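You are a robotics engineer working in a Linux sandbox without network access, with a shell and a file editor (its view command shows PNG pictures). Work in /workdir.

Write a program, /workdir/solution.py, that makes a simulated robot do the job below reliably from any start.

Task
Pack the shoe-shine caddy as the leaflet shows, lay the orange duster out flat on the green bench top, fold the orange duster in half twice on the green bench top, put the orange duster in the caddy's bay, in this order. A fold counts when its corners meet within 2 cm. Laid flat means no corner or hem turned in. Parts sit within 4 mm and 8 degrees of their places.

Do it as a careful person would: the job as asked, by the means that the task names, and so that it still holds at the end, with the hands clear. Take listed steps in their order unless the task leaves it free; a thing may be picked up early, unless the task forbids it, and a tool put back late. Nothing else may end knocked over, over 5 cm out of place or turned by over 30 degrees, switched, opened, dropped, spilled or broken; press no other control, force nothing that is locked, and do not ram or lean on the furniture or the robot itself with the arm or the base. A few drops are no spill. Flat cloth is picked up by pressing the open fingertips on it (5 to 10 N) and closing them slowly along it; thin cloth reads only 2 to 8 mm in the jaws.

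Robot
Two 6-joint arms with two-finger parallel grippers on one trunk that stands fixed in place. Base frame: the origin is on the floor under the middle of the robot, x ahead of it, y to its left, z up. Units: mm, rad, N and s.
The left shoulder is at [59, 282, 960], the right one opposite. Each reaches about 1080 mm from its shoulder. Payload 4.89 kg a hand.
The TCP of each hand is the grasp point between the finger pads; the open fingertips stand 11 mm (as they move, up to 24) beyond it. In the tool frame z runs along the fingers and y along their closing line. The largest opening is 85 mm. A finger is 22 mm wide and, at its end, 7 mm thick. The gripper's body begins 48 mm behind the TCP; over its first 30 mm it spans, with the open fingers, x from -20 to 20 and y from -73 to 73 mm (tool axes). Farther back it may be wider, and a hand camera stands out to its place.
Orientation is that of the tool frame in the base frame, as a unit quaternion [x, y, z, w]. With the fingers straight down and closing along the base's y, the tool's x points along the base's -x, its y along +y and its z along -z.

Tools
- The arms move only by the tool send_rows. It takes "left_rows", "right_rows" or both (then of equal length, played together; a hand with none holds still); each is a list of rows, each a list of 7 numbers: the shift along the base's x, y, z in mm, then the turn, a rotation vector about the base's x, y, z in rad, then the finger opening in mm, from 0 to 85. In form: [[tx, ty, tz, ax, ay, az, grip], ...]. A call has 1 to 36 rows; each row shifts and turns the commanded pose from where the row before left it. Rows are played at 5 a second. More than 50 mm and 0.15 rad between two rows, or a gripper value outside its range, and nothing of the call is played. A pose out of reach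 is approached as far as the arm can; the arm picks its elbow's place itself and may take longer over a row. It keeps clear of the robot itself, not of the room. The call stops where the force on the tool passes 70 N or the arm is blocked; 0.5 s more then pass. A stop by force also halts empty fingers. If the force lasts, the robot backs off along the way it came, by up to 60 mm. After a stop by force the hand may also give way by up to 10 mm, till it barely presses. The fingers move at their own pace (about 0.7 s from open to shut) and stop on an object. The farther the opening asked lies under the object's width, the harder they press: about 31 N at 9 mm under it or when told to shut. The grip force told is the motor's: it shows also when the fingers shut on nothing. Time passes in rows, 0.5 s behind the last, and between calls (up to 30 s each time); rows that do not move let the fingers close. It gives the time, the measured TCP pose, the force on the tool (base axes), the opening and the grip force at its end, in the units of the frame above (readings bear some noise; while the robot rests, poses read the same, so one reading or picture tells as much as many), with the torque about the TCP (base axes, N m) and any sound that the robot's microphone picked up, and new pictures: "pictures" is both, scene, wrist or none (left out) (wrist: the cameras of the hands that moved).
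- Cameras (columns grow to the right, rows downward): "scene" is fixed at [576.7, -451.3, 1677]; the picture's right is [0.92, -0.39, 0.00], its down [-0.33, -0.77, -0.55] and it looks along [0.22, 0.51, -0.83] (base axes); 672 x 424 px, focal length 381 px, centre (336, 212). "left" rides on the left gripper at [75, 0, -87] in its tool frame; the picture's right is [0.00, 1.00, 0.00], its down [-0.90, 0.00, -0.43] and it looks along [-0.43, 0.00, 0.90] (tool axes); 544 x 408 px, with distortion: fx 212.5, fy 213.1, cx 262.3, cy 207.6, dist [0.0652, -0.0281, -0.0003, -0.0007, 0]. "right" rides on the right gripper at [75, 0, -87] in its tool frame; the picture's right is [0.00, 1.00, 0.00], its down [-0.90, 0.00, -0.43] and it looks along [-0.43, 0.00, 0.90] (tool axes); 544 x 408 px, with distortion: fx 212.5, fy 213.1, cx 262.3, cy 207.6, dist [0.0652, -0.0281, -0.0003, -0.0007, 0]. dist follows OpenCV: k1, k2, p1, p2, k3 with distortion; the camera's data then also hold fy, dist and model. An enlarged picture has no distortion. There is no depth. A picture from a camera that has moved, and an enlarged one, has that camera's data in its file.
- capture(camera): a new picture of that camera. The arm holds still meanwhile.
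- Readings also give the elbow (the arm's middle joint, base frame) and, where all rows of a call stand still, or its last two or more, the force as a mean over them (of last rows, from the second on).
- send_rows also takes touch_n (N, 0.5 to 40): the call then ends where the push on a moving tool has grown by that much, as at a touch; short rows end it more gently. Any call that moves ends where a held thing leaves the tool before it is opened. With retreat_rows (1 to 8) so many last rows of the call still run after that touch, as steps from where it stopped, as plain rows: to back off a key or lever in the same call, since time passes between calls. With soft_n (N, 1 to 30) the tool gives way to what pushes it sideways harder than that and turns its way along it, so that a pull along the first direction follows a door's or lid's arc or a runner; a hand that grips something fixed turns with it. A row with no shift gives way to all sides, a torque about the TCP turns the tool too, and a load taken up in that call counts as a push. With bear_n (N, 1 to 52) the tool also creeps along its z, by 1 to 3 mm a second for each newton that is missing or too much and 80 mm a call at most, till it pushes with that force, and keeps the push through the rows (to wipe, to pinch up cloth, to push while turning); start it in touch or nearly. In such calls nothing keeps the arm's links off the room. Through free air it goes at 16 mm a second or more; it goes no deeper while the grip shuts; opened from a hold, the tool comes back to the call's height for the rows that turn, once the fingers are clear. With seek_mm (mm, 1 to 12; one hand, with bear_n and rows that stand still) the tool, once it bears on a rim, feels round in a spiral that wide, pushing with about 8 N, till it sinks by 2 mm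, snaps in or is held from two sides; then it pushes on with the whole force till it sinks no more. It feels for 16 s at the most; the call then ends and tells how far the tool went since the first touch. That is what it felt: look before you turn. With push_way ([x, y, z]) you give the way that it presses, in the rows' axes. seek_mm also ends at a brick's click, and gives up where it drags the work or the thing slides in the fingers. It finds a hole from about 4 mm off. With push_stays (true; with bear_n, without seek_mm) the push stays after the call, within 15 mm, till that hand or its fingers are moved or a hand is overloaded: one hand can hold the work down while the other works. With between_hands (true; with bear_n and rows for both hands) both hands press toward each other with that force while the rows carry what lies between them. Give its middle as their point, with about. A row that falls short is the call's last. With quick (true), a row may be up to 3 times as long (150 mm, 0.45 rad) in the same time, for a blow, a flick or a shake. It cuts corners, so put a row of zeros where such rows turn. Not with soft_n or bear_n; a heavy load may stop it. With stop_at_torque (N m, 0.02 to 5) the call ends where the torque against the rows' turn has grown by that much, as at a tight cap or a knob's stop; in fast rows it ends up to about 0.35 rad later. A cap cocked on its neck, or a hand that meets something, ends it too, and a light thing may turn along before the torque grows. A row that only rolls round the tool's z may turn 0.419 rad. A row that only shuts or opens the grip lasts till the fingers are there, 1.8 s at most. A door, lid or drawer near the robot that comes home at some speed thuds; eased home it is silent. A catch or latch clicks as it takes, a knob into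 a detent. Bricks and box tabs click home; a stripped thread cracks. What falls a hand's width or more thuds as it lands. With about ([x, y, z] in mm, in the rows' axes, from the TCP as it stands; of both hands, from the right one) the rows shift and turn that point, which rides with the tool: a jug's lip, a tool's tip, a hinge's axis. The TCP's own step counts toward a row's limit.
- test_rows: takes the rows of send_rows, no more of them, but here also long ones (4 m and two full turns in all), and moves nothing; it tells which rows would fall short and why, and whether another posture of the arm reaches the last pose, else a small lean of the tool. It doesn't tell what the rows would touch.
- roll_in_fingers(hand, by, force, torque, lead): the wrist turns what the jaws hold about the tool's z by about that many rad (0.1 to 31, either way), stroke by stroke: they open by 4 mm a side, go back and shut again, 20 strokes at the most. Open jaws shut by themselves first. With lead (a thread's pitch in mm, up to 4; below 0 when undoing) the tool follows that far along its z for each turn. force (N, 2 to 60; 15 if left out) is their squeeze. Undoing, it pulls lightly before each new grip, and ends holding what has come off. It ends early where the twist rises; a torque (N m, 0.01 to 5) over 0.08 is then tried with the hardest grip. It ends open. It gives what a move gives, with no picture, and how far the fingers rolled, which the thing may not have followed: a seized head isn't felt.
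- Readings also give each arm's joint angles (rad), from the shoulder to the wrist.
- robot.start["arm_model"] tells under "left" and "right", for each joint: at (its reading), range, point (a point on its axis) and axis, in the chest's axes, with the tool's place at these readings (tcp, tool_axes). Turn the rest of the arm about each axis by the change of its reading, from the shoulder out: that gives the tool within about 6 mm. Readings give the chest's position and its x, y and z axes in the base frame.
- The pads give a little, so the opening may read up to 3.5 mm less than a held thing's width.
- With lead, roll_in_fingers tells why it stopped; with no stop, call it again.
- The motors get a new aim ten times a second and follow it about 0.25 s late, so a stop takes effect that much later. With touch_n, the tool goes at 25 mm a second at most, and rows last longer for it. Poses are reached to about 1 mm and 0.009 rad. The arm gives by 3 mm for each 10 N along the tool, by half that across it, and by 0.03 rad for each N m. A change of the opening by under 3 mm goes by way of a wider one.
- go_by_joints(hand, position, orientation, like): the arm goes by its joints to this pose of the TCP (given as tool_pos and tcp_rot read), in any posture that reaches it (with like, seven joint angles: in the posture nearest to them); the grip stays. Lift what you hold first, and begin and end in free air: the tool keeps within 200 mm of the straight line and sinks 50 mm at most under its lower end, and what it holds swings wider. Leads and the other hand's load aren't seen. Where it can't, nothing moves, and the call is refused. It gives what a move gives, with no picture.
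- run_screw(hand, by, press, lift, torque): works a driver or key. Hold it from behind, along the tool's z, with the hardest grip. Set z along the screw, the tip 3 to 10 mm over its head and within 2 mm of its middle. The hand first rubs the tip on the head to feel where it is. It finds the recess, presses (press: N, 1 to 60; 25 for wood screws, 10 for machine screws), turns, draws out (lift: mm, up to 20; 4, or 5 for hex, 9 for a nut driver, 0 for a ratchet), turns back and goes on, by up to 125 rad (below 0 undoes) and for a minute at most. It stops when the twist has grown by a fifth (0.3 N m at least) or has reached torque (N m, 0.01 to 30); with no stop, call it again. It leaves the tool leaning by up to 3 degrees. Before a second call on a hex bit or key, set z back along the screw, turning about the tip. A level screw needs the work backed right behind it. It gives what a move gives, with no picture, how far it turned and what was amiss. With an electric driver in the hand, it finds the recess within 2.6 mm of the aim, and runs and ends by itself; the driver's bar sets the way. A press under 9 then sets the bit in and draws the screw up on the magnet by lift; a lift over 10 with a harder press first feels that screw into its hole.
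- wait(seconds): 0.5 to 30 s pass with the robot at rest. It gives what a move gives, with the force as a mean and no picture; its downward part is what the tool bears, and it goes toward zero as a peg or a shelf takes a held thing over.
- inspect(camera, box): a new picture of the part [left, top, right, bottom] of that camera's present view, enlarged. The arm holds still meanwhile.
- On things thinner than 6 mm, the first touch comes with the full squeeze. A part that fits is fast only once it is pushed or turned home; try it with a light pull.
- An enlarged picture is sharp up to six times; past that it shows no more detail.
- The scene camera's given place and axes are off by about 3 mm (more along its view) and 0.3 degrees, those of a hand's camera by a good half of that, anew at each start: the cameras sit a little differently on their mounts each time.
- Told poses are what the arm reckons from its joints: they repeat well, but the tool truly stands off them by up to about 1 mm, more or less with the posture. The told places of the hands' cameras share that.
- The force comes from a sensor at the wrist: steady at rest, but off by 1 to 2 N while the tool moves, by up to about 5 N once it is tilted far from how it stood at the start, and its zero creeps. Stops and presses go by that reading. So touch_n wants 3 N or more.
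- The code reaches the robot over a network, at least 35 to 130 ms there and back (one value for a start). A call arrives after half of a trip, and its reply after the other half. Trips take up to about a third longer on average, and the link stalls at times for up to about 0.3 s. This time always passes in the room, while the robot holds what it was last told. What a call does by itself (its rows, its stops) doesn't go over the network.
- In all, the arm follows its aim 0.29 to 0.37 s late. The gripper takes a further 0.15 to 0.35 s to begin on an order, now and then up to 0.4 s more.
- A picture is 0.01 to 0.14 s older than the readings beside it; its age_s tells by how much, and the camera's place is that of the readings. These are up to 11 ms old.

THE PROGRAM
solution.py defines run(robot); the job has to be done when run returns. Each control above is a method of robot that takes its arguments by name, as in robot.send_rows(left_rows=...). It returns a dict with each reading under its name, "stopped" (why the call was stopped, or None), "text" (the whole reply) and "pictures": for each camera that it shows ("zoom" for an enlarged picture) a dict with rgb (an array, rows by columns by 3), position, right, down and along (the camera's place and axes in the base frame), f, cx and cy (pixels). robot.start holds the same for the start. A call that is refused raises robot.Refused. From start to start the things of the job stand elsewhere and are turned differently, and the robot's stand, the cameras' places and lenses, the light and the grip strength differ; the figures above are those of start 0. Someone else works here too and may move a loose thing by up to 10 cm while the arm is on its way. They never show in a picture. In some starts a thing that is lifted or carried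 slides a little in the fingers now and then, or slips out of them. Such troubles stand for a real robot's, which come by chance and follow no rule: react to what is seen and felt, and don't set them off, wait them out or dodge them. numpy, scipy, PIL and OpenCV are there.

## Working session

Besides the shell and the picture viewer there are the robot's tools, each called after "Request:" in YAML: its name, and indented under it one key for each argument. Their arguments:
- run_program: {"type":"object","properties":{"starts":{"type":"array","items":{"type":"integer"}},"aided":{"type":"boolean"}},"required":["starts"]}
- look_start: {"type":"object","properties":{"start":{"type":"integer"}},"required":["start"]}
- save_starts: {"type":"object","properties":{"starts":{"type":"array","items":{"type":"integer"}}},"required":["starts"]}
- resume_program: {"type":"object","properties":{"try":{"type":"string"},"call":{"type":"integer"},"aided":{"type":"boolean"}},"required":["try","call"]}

Start 0 reads:
clock: 0.0
left_tool_pos: [622.3, 280.5, 1005.3]
left_tcp_rot: [0.0, 1.0, 0.0, 0.0]
left_force: [0.0, 0.0, 0.0]
left_ft_torque: [0.0, 0.0, 0.0]
left_gripper_width: 85.2
left_gripper_force: 0.0
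left_joint angles: [0.01, 0.22, 0.0, 1.681, 1.902, 1.571, 0.01]
left_elbow: [153.1, 412.1, 1375.1]
right_tool_pos: [558.7, -214.4, 1016.0]
right_tcp_rot: [0.002, 1.0, 0.0, 0.0]
right_force: [0.0, 0.0, 0.0]
right_ft_torque: [0.0, 0.0, 0.0]
right_gripper_width: 85.2
right_gripper_force: 0.1
right_joint angles: [0.14, 0.12, 0.0, 1.773, 1.892, 1.571, 0.143]
right_elbow: [109.1, -406.1, 1382.1]
chest position: [0.1, 0.1, 959.9]
chest axes: [[1.0, 0.0, 0.0], [0.0, 1.0, 0.0], [0.0, 0.0, 1.0]]
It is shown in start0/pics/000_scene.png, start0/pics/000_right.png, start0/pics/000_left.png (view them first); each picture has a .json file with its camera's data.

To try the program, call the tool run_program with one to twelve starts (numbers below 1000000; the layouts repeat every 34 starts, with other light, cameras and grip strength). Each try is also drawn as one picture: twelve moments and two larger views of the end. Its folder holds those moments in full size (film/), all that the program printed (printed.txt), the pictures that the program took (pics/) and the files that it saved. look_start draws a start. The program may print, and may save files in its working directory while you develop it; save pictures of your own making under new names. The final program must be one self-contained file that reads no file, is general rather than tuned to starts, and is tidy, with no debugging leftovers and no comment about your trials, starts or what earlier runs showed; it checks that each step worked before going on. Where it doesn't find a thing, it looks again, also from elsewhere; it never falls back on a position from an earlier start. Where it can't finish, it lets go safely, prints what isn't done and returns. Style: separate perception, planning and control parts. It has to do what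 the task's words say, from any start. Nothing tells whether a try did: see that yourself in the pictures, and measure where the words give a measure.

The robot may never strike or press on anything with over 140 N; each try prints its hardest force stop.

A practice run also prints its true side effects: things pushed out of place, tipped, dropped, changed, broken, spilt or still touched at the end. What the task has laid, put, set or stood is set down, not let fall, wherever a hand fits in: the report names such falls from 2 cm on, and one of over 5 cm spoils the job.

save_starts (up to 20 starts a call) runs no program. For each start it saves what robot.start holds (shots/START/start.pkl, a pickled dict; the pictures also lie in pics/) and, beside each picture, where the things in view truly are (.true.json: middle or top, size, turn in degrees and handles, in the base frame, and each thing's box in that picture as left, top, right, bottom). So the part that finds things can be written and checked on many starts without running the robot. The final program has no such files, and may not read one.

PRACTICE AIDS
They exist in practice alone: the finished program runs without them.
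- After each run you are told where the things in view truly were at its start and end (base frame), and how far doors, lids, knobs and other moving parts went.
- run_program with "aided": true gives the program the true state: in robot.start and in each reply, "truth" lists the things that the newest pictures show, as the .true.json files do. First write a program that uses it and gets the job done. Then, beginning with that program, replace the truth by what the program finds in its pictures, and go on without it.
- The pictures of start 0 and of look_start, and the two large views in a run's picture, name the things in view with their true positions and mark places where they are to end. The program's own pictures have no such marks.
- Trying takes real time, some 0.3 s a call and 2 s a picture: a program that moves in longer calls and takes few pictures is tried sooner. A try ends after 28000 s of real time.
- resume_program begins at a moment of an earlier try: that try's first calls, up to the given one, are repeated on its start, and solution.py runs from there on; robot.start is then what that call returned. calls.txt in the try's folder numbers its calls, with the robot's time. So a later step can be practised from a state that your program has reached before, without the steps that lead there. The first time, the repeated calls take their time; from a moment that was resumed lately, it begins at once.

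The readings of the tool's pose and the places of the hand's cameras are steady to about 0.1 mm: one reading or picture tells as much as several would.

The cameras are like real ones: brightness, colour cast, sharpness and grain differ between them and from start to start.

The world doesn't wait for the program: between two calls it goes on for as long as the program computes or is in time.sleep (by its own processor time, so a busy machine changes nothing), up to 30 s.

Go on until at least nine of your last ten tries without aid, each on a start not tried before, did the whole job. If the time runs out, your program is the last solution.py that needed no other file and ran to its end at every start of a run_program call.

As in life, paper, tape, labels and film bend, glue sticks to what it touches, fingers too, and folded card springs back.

```bash
cd /workdir; ls -laR . | head -60; cat start0/pics/*.json | head -200; nproc; free -g; python3 -c "import cv2, scipy, numpy; print(cv2.__version__, scipy.__version__, numpy.__version__)"
```

```text
.:
total 16
drwxr-xr-x  4 agent agent 4096 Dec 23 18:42 .
drwxr-xr-x 22 root  root  4096 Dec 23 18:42 ..
drwxr-xr-x  2 agent agent 4096 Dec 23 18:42 pics
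drwxr-xr-x  3 agent agent 4096 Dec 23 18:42 start0

./pics:
total 8
drwxr-xr-x 2 agent agent 4096 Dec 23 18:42 .
drwxr-xr-x 4 agent agent 4096 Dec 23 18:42 ..

./start0:
total 12
drwxr-xr-x 3 agent agent 4096 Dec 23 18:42 .
drwxr-xr-x 4 agent agent 4096 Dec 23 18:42 ..
drwxr-xr-x 2 agent agent 4096 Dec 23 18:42 pics

./start0/pics:
total 1116
drwxr-xr-x 2 agent agent   4096 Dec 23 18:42 .
drwxr-xr-x 3 agent agent   4096 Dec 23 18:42 ..
-rw-r--r-- 1 agent agent    271 Jan  1  1970 000_left.json
-rw-r--r-- 1 agent agent 318639 Jan  1  1970 000_left.png
-rw-r--r-- 1 agent agent    272 Jan  1  1970 000_right.json
-rw-r--r-- 1 agent agent 354721 Jan  1  1970 000_right.png
-rw-r--r-- 1 agent agent    195 Jan  1  1970 000_scene.json
-rw-r--r-- 1 agent agent 443398 Jan  1  1970 000_scene.png
{"position": [547.3, 280.4, 1092.8], "right": [-0.0005, 1.0, -0.0001], "down": [0.9026, 0.0006, 0.4304], "along": [0.4304, 0.0, -0.9026], "f": 212.5, "cx": 262.3, "cy": 207.6, "fy": 213.1, "dist": [0.0652, -0.0281, -0.0003, -0.0007, 0], "model": "radial", "age_s": 0.038}{"position": [484.9, -213.7, 1103.7], "right": [0.0028, 1.0, -0.001], "down": [0.903, -0.0021, 0.4296], "along": [0.4296, -0.002, -0.903], "f": 212.5, "cx": 262.3, "cy": 207.6, "fy": 213.1, "dist": [0.0652, -0.0281, -0.0003, -0.0007, 0], "model": "radial", "age_s": 0.044}{"position": [576.7, -451.3, 1677.0], "right": [0.9203, -0.3913, 0.0], "down": [-0.326, -0.7667, -0.553], "along": [0.2164, 0.5089, -0.8332], "f": 381.4, "cx": 336.0, "cy": 212.0, "age_s": 0.038}2
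               total        used        free      shared  buff/cache   available
Mem:               3           0           3           0           0           3
Swap:              0           0           0
4.12.0 1.16.1 2.3.5
```

View /workdir/start0/pics/000_scene.png

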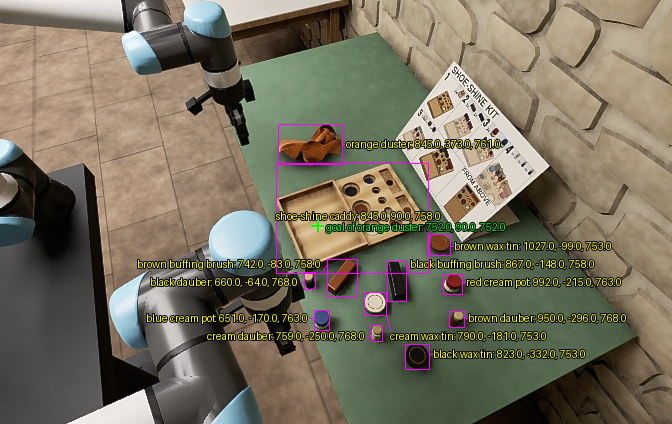

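View /workdir/start0/pics/000_right.png

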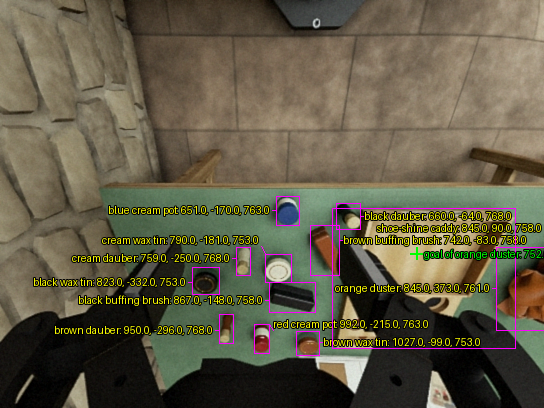

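View /workdir/start0/pics/000_left.png

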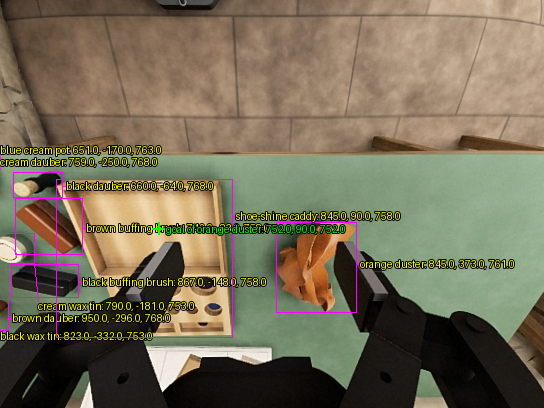

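Request:
save_starts:
  starts: [0,1,2,3,4,5,6,7,8,9,10,11,12,13,14,15,16,17,18,19]

```text
shots/0: start.pkl, pics/000_scene.true.json, pics/000_right.true.json, pics/000_left.true.json
shots/1: start.pkl, pics/000_scene.true.json, pics/000_right.true.json, pics/000_left.true.json
shots/2: start.pkl, pics/000_scene.true.json, pics/000_right.true.json, pics/000_left.true.json
shots/3: start.pkl, pics/000_scene.true.json, pics/000_right.true.json, pics/000_left.true.json
shots/4: start.pkl, pics/000_scene.true.json, pics/000_right.true.json, pics/000_left.true.json
shots/5: start.pkl, pics/000_scene.true.json, pics/000_right.true.json, pics/000_left.true.json
shots/6: start.pkl, pics/000_scene.true.json, pics/000_right.true.json, pics/000_left.true.json
shots/7: start.pkl, pics/000_scene.true.json, pics/000_right.true.json, pics/000_left.true.json
shots/8: start.pkl, pics/000_scene.true.json, pics/000_right.true.json, pics/000_left.true.json
shots/9: start.pkl, pics/000_scene.true.json, pics/000_right.true.json, pics/000_left.true.json
shots/10: start.pkl, pics/000_scene.true.json, pics/000_right.true.json, pics/000_left.true.json
shots/11: start.pkl, pics/000_scene.true.json, pics/000_right.true.json, pics/000_left.true.json
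shots/12: start.pkl, pics/000_scene.true.json, pics/000_right.true.json, pics/000_left.true.json
shots/13: start.pkl, pics/000_scene.true.json, pics/000_right.true.json, pics/000_left.true.json
shots/14: start.pkl, pics/000_scene.true.json, pics/000_right.true.json, pics/000_left.true.json
shots/15: start.pkl, pics/000_scene.true.json, pics/000_right.true.json, pics/000_left.true.json
shots/16: start.pkl, pics/000_scene.true.json, pics/000_right.true.json, pics/000_left.true.json
shots/17: start.pkl, pics/000_scene.true.json, pics/000_right.true.json, pics/000_left.true.json
shots/18: start.pkl, pics/000_scene.true.json, pics/000_right.true.json, pics/000_left.true.json
shots/19: start.pkl, pics/000_scene.true.json, pics/000_right.true.json, pics/000_left.true.json
```

```bash
cd /workdir; ls -R shots/0; python3 -c "
import json,pickle
d=json.load(open('shots/0/pics/000_scene.true.json'))
for t in (d if isinstance(d,list) else d.items()): print(t)
s=pickle.load(open('shots/0/start.pkl','rb'))
for k,v in s.items():
    if k=='pictures':
        for c,p in v.items(): print(c,{a:(b if a!='rgb' else b.shape) for a,b in p.items()})
    else: print(k,':',v)
"
```

```text
shots/0:
pics
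start.pkl

shots/0/pics:
000_left.json
000_left.png
000_left.true.json
000_right.json
000_right.png
000_right.true.json
000_scene.json
000_scene.png
000_scene.true.json
('time_s', 0.0)
('things', [{'name': 'black wax tin', 'centre': [823.0, -332.0, 753.0], 'size': [52.0, 52.0, 26.0], 'yaw': -115.0, 'tilt': 0, 'foot_top_z': [740.0, 766.0], 'box': [405, 344, 429, 369]}, {'name': 'brown wax tin', 'centre': [1027.0, -99.0, 753.0], 'size': [52.0, 52.0, 26.0], 'yaw': -137.0, 'tilt': 0, 'foot_top_z': [740.0, 766.0], 'box': [429, 234, 450, 255]}, {'name': 'cream wax tin', 'centre': [790.0, -181.0, 753.0], 'size': [52.0, 52.0, 26.0], 'yaw': 71.0, 'tilt': 0, 'foot_top_z': [740.0, 766.0], 'box': [364, 292, 386, 315]}, {'name': 'black dauber', 'centre': [660.0, -64.0, 768.0], 'size': [24.0, 24.0, 56.0], 'yaw': -72.0, 'tilt': 0, 'foot_top_z': [740.0, 796.0], 'box': [304, 272, 315, 289]}, {'name': 'brown dauber', 'centre': [950.0, -296.0, 768.0], 'size': [24.0, 24.0, 56.0], 'yaw': 159.0, 'tilt': 0, 'foot_top_z': [740.0, 796.0], 'box': [449, 311, 464, 327]}, {'name': 'cream dauber', 'centre': [759.0, -250.0, 768.0], 'size': [24.0, 24.0, 56.0], 'yaw': 91.0, 'tilt': 0, 'foot_top_z': [740.0, 796.0], 'box': [371, 325, 382, 341]}, {'name': 'blue cream pot', 'centre': [651.0, -170.0, 763.0], 'size': [36.0, 36.0, 47.0], 'yaw': 173.0, 'tilt': 0, 'foot_top_z': [740.0, 787.0], 'box': [314, 310, 329, 330]}, {'name': 'red cream pot', 'centre': [992.0, -215.0, 763.0], 'size': [36.0, 36.0, 47.0], 'yaw': -117.0, 'tilt': 0, 'foot_top_z': [740.0, 787.0], 'box': [443, 274, 462, 294]}, {'name': 'black buffing brush', 'centre': [867.0, -148.0, 758.0], 'size': [95.0, 30.0, 36.0], 'yaw': -107.0, 'tilt': 0, 'foot_top_z': [740.0, 776.0], 'box': [387, 261, 406, 301]}, {'name': 'brown buffing brush', 'centre':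 [742.0, -83.0, 758.0], 'size': [95.0, 30.0, 36.0], 'yaw': 31.0, 'tilt': 0, 'foot_top_z': [740.0, 776.0], 'box': [327, 259, 357, 296]}, {'name': 'orange duster', 'centre': [845.0, 373.0, 761.0], 'corners': [[728.0, 386.0, 768.0], [909.0, 325.0, 742.0], [935.0, 402.0, 741.0], [758.0, 459.0, 742.0]], 'top_z': 807.0, 'own_corners': [[934.0, 401.0, 745.0], [909.0, 325.0, 742.0], [880.0, 336.0, 767.0], [758.0, 459.0, 742.0]], 'lies_open': 0.26, 'box': [278, 124, 342, 164]}, {'name': 'green bench top', 'top': [980.0, 200.0, 740.0], 'size': [1390.0, 710.0], 'yaw': -90.0}, {'name': "caddy's bay", 'top': [752.0, 90.0, 752.0], 'size': [226.0, 170.0], 'yaw': -90.0}, {'name': 'shoe-shine caddy', 'centre': [845.0, 90.0, 758.0], 'size': [240.0, 370.0, 36.0], 'yaw': -90.0, 'tilt': 0, 'foot_top_z': [740.0, 776.0], 'box': [276, 163, 428, 273]}])
stopped : None
text : clock: 0.0
left_tool_pos: [622.3, 280.5, 1005.3]
left_tcp_rot: [0.0, 1.0, 0.0, 0.0]
left_force: [0.0, 0.0, 0.0]
left_ft_torque: [0.0, 0.0, 0.0]
left_gripper_width: 85.2
left_gripper_force: 0.0
left_joint angles: [0.01, 0.22, 0.0, 1.681, 1.902, 1.571, 0.01]
left_elbow: [153.1, 412.1, 1375.1]
right_tool_pos: [558.7, -214.4, 1016.0]
right_tcp_rot: [0.002, 1.0, 0.0, 0.0]
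right_force: [0.0, 0.0, 0.0]
right_ft_torque: [0.0, 0.0, 0.0]
right_gripper_width: 85.2
right_gripper_force: 0.1
right_joint angles: [0.14, 0.12, 0.0, 1.773, 1.892, 1.571, 0.143]
right_elbow: [109.1, -406.1, 1382.1]
chest position: [0.1, 0.1, 959.9]
chest axes: [[1.0, 0.0, 0.0], [0.0, 1.0, 0.0], [0.0, 0.0, 1.0]]
clock : 0.0
left_tool_pos : [622.3, 280.5, 1005.3]
left_tcp_rot : [0.0, 1.0, 0.0, 0.0]
left_force : [0.0, 0.0, 0.0]
left_ft_torque : [0.0, 0.0, 0.0]
left_gripper_width : 85.2
left_gripper_force : 0.0
left_joint angles : [0.01, 0.22, 0.0, 1.681, 1.902, 1.571, 0.01]
left_elbow : [153.1, 412.1, 1375.1]
right_tool_pos : [558.7, -214.4, 1016.0]
right_tcp_rot : [0.002, 1.0, 0.0, 0.0]
right_force : [0.0, 0.0, 0.0]
right_ft_torque : [0.0, 0.0, 0.0]
right_gripper_width : 85.2
right_gripper_force : 0.1
right_joint angles : [0.14, 0.12, 0.0, 1.773, 1.892, 1.571, 0.143]
right_elbow : [109.1, -406.1, 1382.1]
chest position : [0.1, 0.1, 959.9]
chest axes : [[1.0, 0.0, 0.0], [0.0, 1.0, 0.0], [0.0, 0.0, 1.0]]
scene {'position': array([ 576.7, -451.3, 1677. ]), 'right': array([ 0.9203, -0.3913,  0.    ]), 'down': array([-0.326 , -0.7667, -0.553 ]), 'along': array([ 0.2164,  0.5089, -0.8332]), 'f': 381.4, 'cx': 336.0, 'cy': 212.0, 'age_s': 0.038, 'rgb': (424, 672, 3)}
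right {'position': array([ 484.9, -213.7, 1103.7]), 'right': array([ 0.0028,  1.    , -0.001 ]), 'down': array([ 0.903 , -0.0021,  0.4296]), 'along': array([ 0.4296, -0.002 , -0.903 ]), 'f': 212.5, 'cx': 262.3, 'cy': 207.6, 'fy': 213.1, 'dist': array([ 0.0652, -0.0281, -0.0003, -0.0007,  0.    ]), 'model': 'radial', 'age_s': 0.044, 'rgb': (408, 544, 3)}
left {'position': array([ 547.3,  280.4, 1092.8]), 'right': array([-5.e-04,  1.e+00, -1.e-04]), 'down': array([9.026e-01, 6.000e-04, 4.304e-01]), 'along': array([ 0.4304,  0.    , -0.9026]), 'f': 212.5, 'cx': 262.3, 'cy': 207.6, 'fy': 213.1, 'dist': array([ 0.0652, -0.0281, -0.0003, -0.0007,  0.    ]), 'model': 'radial', 'age_s': 0.038, 'rgb': (408, 544, 3)}
arm_model : {'left': {'at': [0.0096, 0.22026, 0.0, 1.68145, 1.90189, 1.5708, 0.00977], 'range': [[-2.96706, 2.96706], [-1.65806, 1.95477], [0.0, 0.0], [0.03491, 2.86234], [-1.15192, 4.76475], [-2.96706, 2.96706], [-3.05433, 3.05433]], 'point': [[60.0, 420.0, 0.0], [58.7, 282.0, 0.0], [58.7, 282.0, 0.0], [152.8, 412.1, 414.7], [523.5, 408.5, 287.4], [522.3, 281.6, 287.4], [622.3, 280.6, 187.4]], 'axis': [[0.0, 0.0, -1.0], [0.0096, 1.0, 0.0], [0.0, 0.0, 0.0], [0.0096, 1.0, 0.0], [-0.0096, -1.0, 0.0], [1.0, -0.0096, 0.0003], [-0.0003, 0.0, 1.0]], 'slides': [False, False, False, False, False, False, False], 'tcp': [622.3, 280.6, 45.4], 'tool_axes': [[-1.0, -0.0002, -0.0003], [-0.0002, 1.0, 0.0], [0.0003, 0.0, -1.0]]}, 'right': {'at': [0.13998, 0.1199, 0.0, 1.77256, 1.89229, 1.57149, 0.14294], 'range': [[-2.96706, 2.96706], [-1.65806, 1.95477], [0.0, 0.0], [0.03491, 2.86234], [-1.15192, 4.76475], [-2.96706, 2.96706], [-3.05433, 3.05433]], 'point': [[60.0, -420.0, 0.0], [40.7, -283.4, 0.0], [40.7, -283.4, 0.0], [109.3, -406.0, 421.9], [477.6, -354.1, 298.1], [459.9, -228.3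, 298.1], [558.9, -214.4, 198.0]], 'axis': [[0.0, 0.0, 1.0], [-0.1395, 0.9902, 0.0], [0.0, 0.0, 0.0], [-0.1395, 0.9902, 0.0], [0.1395, -0.9902, 0.0], [-0.9902, -0.1395, 0.0002], [0.0, -0.0008, -1.0]], 'slides': [False, False, False, False, False, False, False], 'tcp': [558.9, -214.6, 56.0], 'tool_axes': [[-1.0, 0.0029, 0.0], [0.0029, 1.0, -0.0008], [0.0, -0.0008, -1.0]]}}
```

```bash
cd /workdir; mkdir -p tmp; python3 -c "
import pickle,cv2,numpy as np
for g in range(0,20,6):
    ims=[]
    for i in range(g,min(g+6,20)):
        s=pickle.load(open(f'shots/{i}/start.pkl','rb'))
        im=np.ascontiguousarray(s['pictures']['scene']['rgb'][:,:,::-1])
        cv2.putText(im,str(i),(10,30),0,1,(0,255,255),2)
        ims.append(im)
    while len(ims)<6: ims.append(np.zeros_like(ims[0]))
    cv2.imwrite(f'tmp/m{g}.png',np.vstack([np.hstack(ims[k:k+2]) for k in (0,2,4)]))
"
```

```text
(no output)
```

View /workdir/tmp/m0.png

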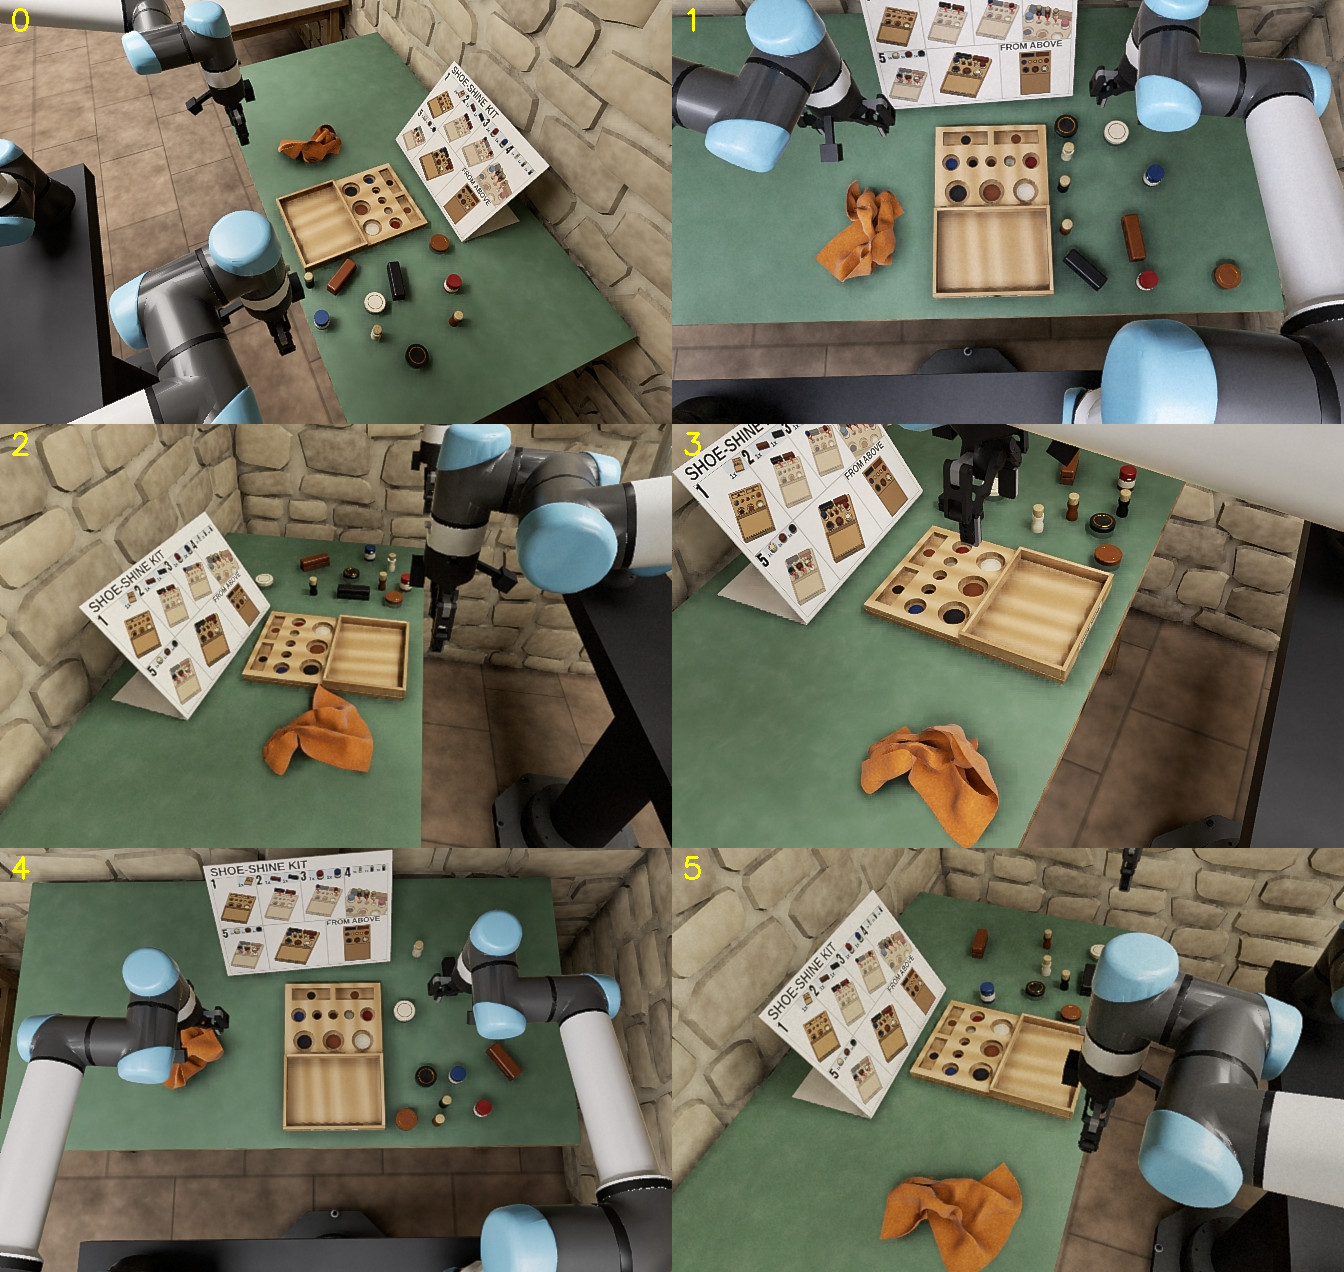

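View /workdir/tmp/m6.png

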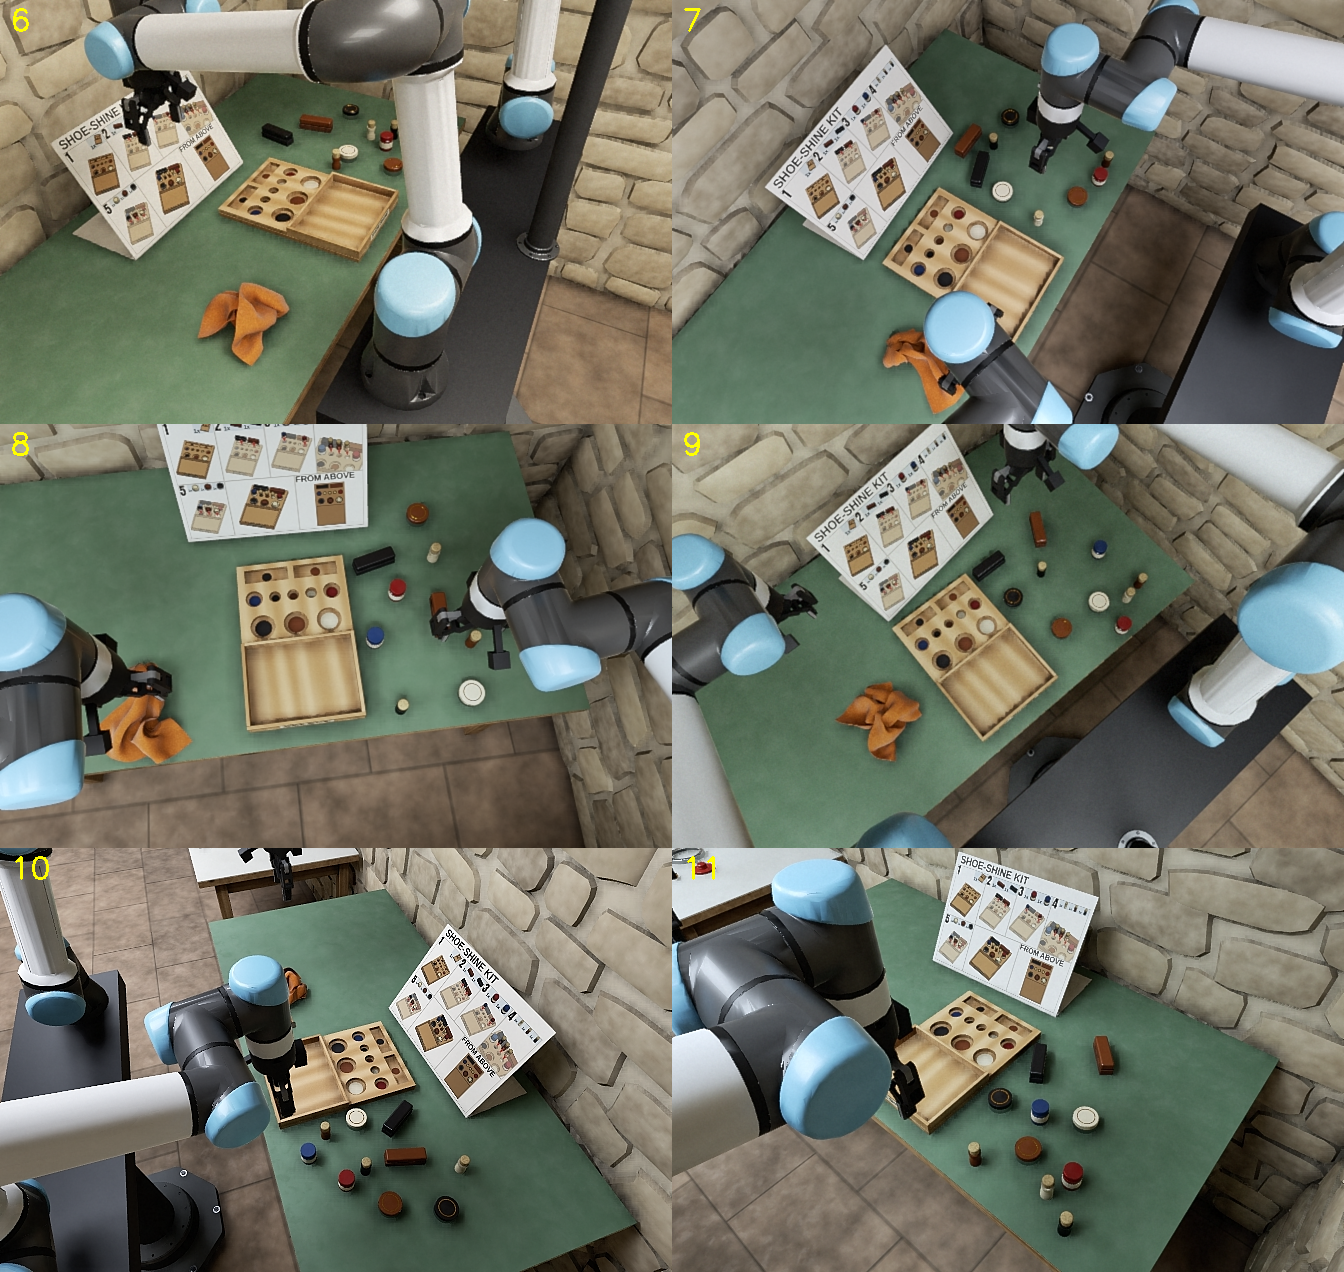

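View /workdir/tmp/m12.png

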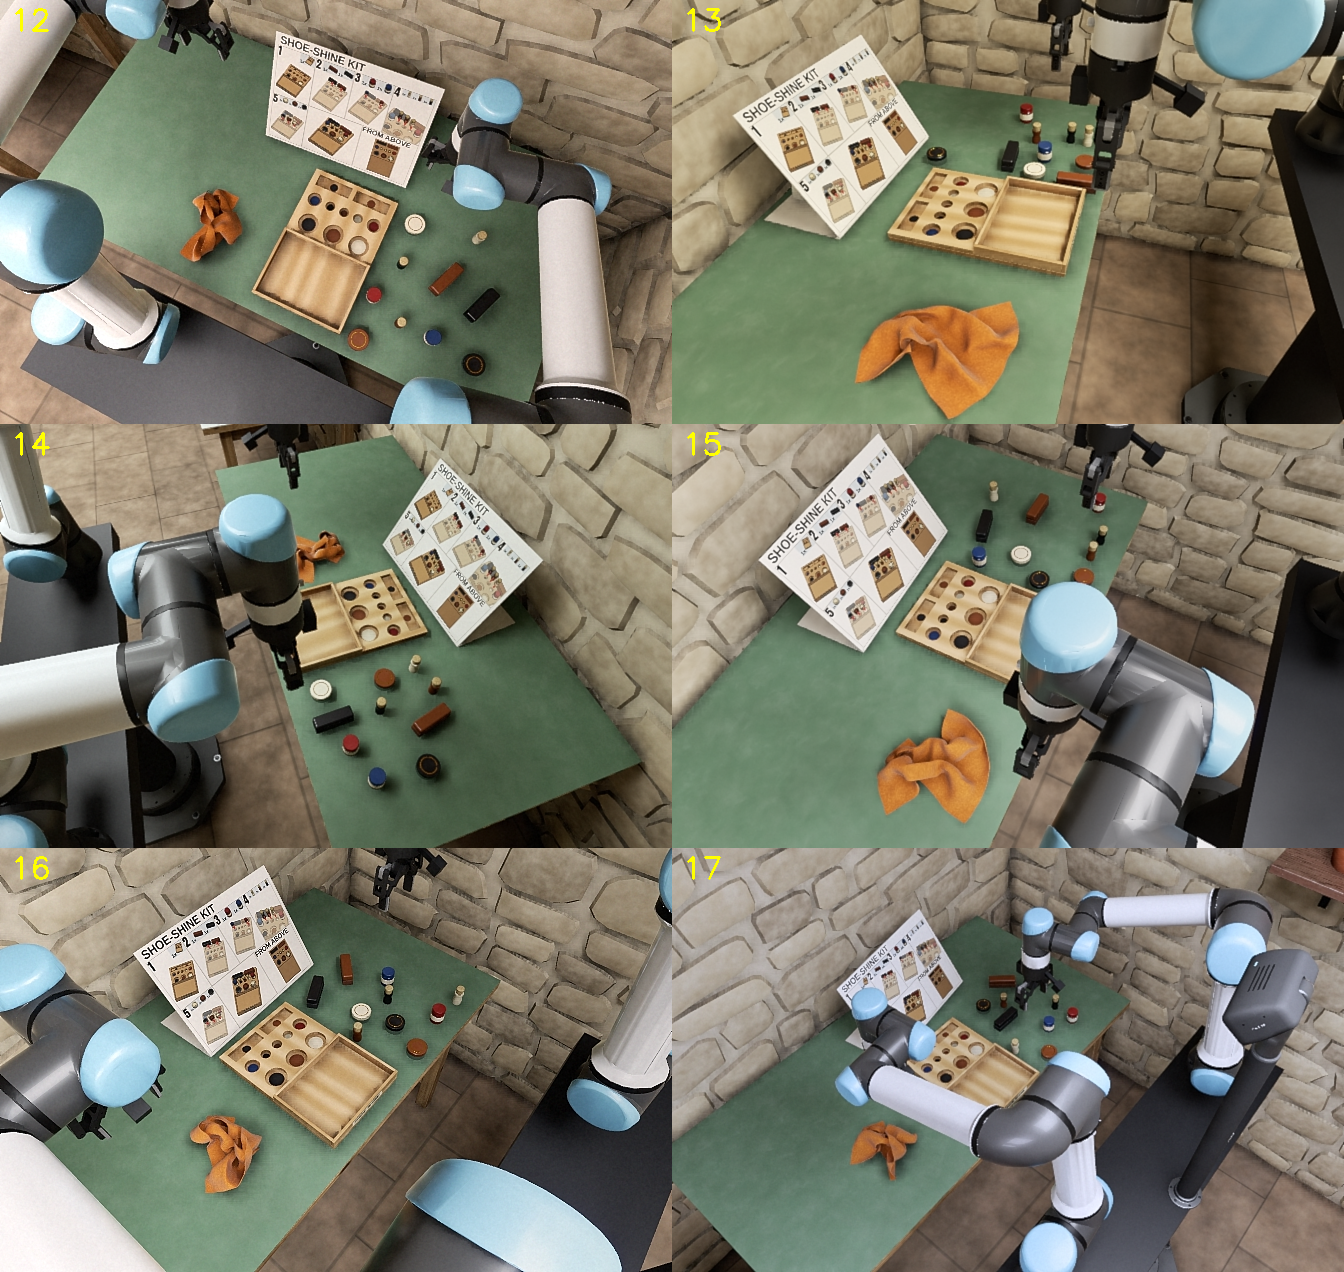

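```bash
cd /workdir; cat > tmp/tab.py <<'E'
import json,pickle,glob,numpy as np,sys,os
for i in sorted(int(d) for d in os.listdir('shots')):
    T={}
    for c in ('scene','left','right'):
        for t in json.load(open(f'shots/{i}/pics/000_{c}.true.json'))['things']: T[t['name']]=t
    s=pickle.load(open(f'shots/{i}/start.pkl','rb'))
    b=T.get('green bench top'); c=T.get('shoe-shine caddy'); d=T.get('orange duster')
    print(i,'bench',b['top'],b['size'],b['yaw'],'caddy',c['centre'],c['yaw'],c['size'],'bay',T.get("caddy's bay",{}).get('top'),'dust',d['centre'],d['lies_open'],len(T))
    print('    L',s['left_tool_pos'],s['left_tcp_rot'],'R',s['right_tool_pos'],s['right_tcp_rot'],'chest',s['chest position'],'cam',s['pictures']['scene']['position'],s['pictures']['scene']['f'], s['pictures']['left']['f'], s['pictures']['left']['rgb'].shape,s['pictures']['scene']['rgb'].shape)
    P=np.array([t['centre'] for n,t in T.items() if any(k in n for k in('tin','dauber','pot','brush'))])
    print('    parts',len(P),P.min(0),P.max(0), sorted(set(tuple(t['size']) for n,t in T.items() if any(k in n for k in('tin','dauber','pot','brush')))))
E
python3 tmp/tab.py
```

```text
0 bench [980.0, 200.0, 740.0] [1390.0, 710.0] -90.0 caddy [845.0, 90.0, 758.0] -90.0 [240.0, 370.0, 36.0] bay [752.0, 90.0, 752.0] dust [845.0, 373.0, 761.0] 0.26 14
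    L [622.3, 280.5, 1005.3] [0.0, 1.0, 0.0, 0.0] R [558.7, -214.4, 1016.0] [0.002, 1.0, 0.0, 0.0] chest [0.1, 0.1, 959.9] cam [ 576.7 -451.3 1677. ] 381.4 212.5 (408, 544, 3) (424, 672, 3)
    parts 10 [ 651. -332.  753.] [1027.  -64.  768.] [(24.0, 24.0, 56.0), (36.0, 36.0, 47.0), (52.0, 52.0, 26.0), (95.0, 30.0, 36.0)]
1 bench [630.0, 0.0, 740.0] [1390.0, 710.0] -90.0 caddy [495.0, -110.0, 758.0] -90.0 [240.0, 370.0, 36.0] bay [402.0, -110.0, 752.0] dust [448.0, 146.0, 758.0] 0.3 15
    L [550.7, 102.3, 1042.4] [0.0, 1.0, 0.0, 0.0] R [615.3, -356.6, 997.3] [0.0, 1.0, -0.001, -0.001] chest [-0.0, 0.1, 960.1] cam [ 186.9 -138.3 1836.9] 532.0 212.5 (408, 544, 3) (424, 672, 3)
    parts 10 [ 333. -584.  753.] [ 677. -262.  768.] [(24.0, 24.0, 56.0), (36.0, 36.0, 47.0), (52.0, 52.0, 26.0), (95.0, 30.0, 36.0)]
2 bench [930.0, 100.0, 740.0] [1390.0, 710.0] -90.0 caddy [795.0, -10.0, 758.0] -90.0 [240.0, 370.0, 36.0] bay [702.0, -10.0, 752.0] dust [789.0, 240.0, 755.0] 0.37 14
    L [585.8, 188.9, 1018.1] [-0.001, 1.0, 0.0, 0.0] R [597.5, -323.6, 1014.3] [-0.001, 1.0, -0.001, -0.001] chest [0.0, -0.0, 960.0] cam [ 658.9  717.1 1441.3] 410.2 212.5 (408, 544, 3) (424, 672, 3)
    parts 10 [ 625. -489.  753.] [1048. -253.  768.] [(24.0, 24.0, 56.0), (36.0, 36.0, 47.0), (52.0, 52.0, 26.0), (95.0, 30.0, 36.0)]
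3 bench [780.0, 50.0, 740.0] [1390.0, 710.0] -90.0 caddy [645.0, -60.0, 758.0] -90.0 [240.0, 370.0, 36.0] bay [552.0, -60.0, 752.0] dust [575.0, 273.0, 760.0] 0.28 14
    L [544.9, 133.1, 1096.7] [-0.001, 1.0, 0.0, 0.001] R [631.3, -303.6, 1032.0] [0.0, 1.0, 0.0, 0.0] chest [-0.0, 0.1, 960.2] cam [ 305.4  595.3 1482. ] 582.5 212.5 (408, 544, 3) (424, 672, 3)
    parts 10 [ 490. -496.  753.] [ 874. -243.  768.] [(24.0, 24.0, 56.0), (36.0, 36.0, 47.0), (52.0, 52.0, 26.0), (95.0, 30.0, 36.0)]
4 bench [730.0, 100.0, 740.0] [1390.0, 710.0] -90.0 caddy [595.0, -10.0, 758.0] -90.0 [240.0, 370.0, 36.0] bay [502.0, -10.0, 752.0] dust [626.0, 339.0, 758.0] 0.3 14
    L [569.5, 257.7, 1061.1] [0.0, 1.0, 0.0, 0.001] R [645.8, -272.4, 1018.4] [-0.001, 1.0, 0.0, 0.0] chest [-0.1, 0.1, 959.9] cam [ 225.1  -16.3 2145. ] 582.5 212.5 (408, 544, 3) (424, 672, 3)
    parts 10 [ 429. -427.  753.] [ 871. -182.  768.] [(24.0, 24.0, 56.0), (36.0, 36.0, 47.0), (52.0, 52.0, 26.0), (95.0, 30.0, 36.0)]
5 bench [880.0, 50.0, 740.0] [1390.0, 710.0] -90.0 caddy [745.0, -60.0, 758.0] -90.0 [240.0, 370.0, 36.0] bay [652.0, -60.0, 752.0] dust [729.0, 315.0, 752.0] 0.44 14
    L [517.5, 215.1, 1006.4] [-0.001, 1.0, 0.0, -0.001] R [568.9, -310.3, 1096.2] [0.0, 1.0, 0.0, 0.0] chest [0.0, 0.1, 960.2] cam [ 526.6  597.9 1579.8] 464.9 212.5 (408, 544, 3) (424, 672, 3)
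    parts 10 [ 542. -493.  753.] [ 945. -232.  768.] [(24.0, 24.0, 56.0), (36.0, 36.0, 47.0), (52.0, 52.0, 26.0), (95.0, 30.0, 36.0)]
6 bench [580.0, 150.0, 740.0] [1390.0, 710.0] -90.0 caddy [445.0, 40.0, 758.0] -90.0 [240.0, 370.0, 36.0] bay [352.0, 40.0, 752.0] dust [396.0, 398.0, 759.0] 0.26 14
    L [629.3, 288.7, 1058.7] [0.0, 1.0, 0.0, 0.0] R [528.7, -187.6, 996.6] [0.0, 1.0, 0.0, 0.0] chest [-0.0, -0.0, 959.8] cam [ -90.5 1005.5 1659.4] 582.5 212.5 (408, 544, 3) (424, 672, 3)
    parts 9 [ 321. -407.  753.] [ 673. -143.  768.] [(24.0, 24.0, 56.0), (36.0, 36.0, 47.0), (52.0, 52.0, 26.0), (95.0, 30.0, 36.0)]
7 bench [830.0, 50.0, 740.0] [1390.0, 710.0] -90.0 caddy [695.0, -60.0, 758.0] -90.0 [240.0, 370.0, 36.0] bay [602.0, -60.0, 752.0] dust [666.0, 179.0, 759.0] 0.3 14
    L [545.3, 129.9, 1048.3] [0.0, 1.0, 0.0, 0.0] R [623.1, -267.0, 1051.8] [0.0, 1.0, 0.0, 0.0] chest [-0.3, 0.0, 960.0] cam [ 457.4  172.2 1834.3] 456.7 212.5 (408, 544, 3) (424, 672, 3)
    parts 10 [ 538. -481.  753.] [ 895. -239.  768.] [(24.0, 24.0, 56.0), (36.0, 36.0, 47.0), (52.0, 52.0, 26.0), (95.0, 30.0, 36.0)]
8 bench [930.0, 200.0, 740.0] [1390.0, 710.0] -90.0 caddy [795.0, 90.0, 758.0] -90.0 [240.0, 370.0, 36.0] bay [702.0, 90.0, 752.0] dust [687.0, 423.0, 758.0] 0.34 14
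    L [627.2, 331.2, 1073.2] [0.0, 1.0, 0.0, -0.001] R [687.5, -204.8, 998.0] [0.0, 1.0, 0.0, 0.0] chest [0.1, 0.2, 959.9] cam [ 421.7   53.9 1807. ] 517.1 212.5 (408, 544, 3) (424, 672, 3)
    parts 10 [ 618. -398.  753.] [1068.  -74.  768.] [(24.0, 24.0, 56.0), (36.0, 36.0, 47.0), (52.0, 52.0, 26.0), (95.0, 30.0, 36.0)]
9 bench [630.0, 100.0, 740.0] [1390.0, 710.0] -90.0 caddy [495.0, -10.0, 758.0] -90.0 [240.0, 370.0, 36.0] bay [402.0, -10.0, 752.0] dust [512.0, 252.0, 758.0] 0.29 15
    L [692.6, 256.6, 1031.0] [0.0, 1.0, 0.0, 0.0] R [625.4, -274.3, 1069.7] [0.001, 1.0, 0.0, 0.001] chest [-0.0, -0.1, 960.1] cam [ 221.1  106.6 1833.4] 437.3 212.5 (408, 544, 3) (424, 672, 3)
    parts 10 [ 304. -470.  753.] [ 659. -185.  768.] [(24.0, 24.0, 56.0), (36.0, 36.0, 47.0), (52.0, 52.0, 26.0), (95.0, 30.0, 36.0)]
10 bench [830.0, 100.0, 740.0] [1390.0, 710.0] -90.0 caddy [695.0, -10.0, 758.0] -90.0 [240.0, 370.0, 36.0] bay [602.0, -10.0, 752.0] dust [632.0, 310.0, 759.0] 0.34 14
    L [680.6, 359.8, 1085.1] [0.001, 1.0, 0.0, 0.0] R [523.5, -200.0, 1011.2] [0.0, 1.0, 0.0, 0.0] chest [-0.1, -0.2, 959.9] cam [ 487.2 -634.  1672.1] 417.6 212.5 (408, 544, 3) (424, 672, 3)
    parts 10 [ 558. -442.  753.] [ 884. -171.  768.] [(24.0, 24.0, 56.0), (36.0, 36.0, 47.0), (52.0, 52.0, 26.0), (95.0, 30.0, 36.0)]Traceback (most recent call last):
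  File "/workdir/tmp/tab.py", line 8, in <module>
    print(i,'bench',b['top'],b['size'],b['yaw'],'caddy',c['centre'],c['yaw'],c['size'],'bay',T.get("caddy's bay",{}).get('top'),'dust',d['centre'],d['lies_open'],len(T))
                                                        ~^^^^^^^^^^
TypeError: 'NoneType' object is not subscriptable
```

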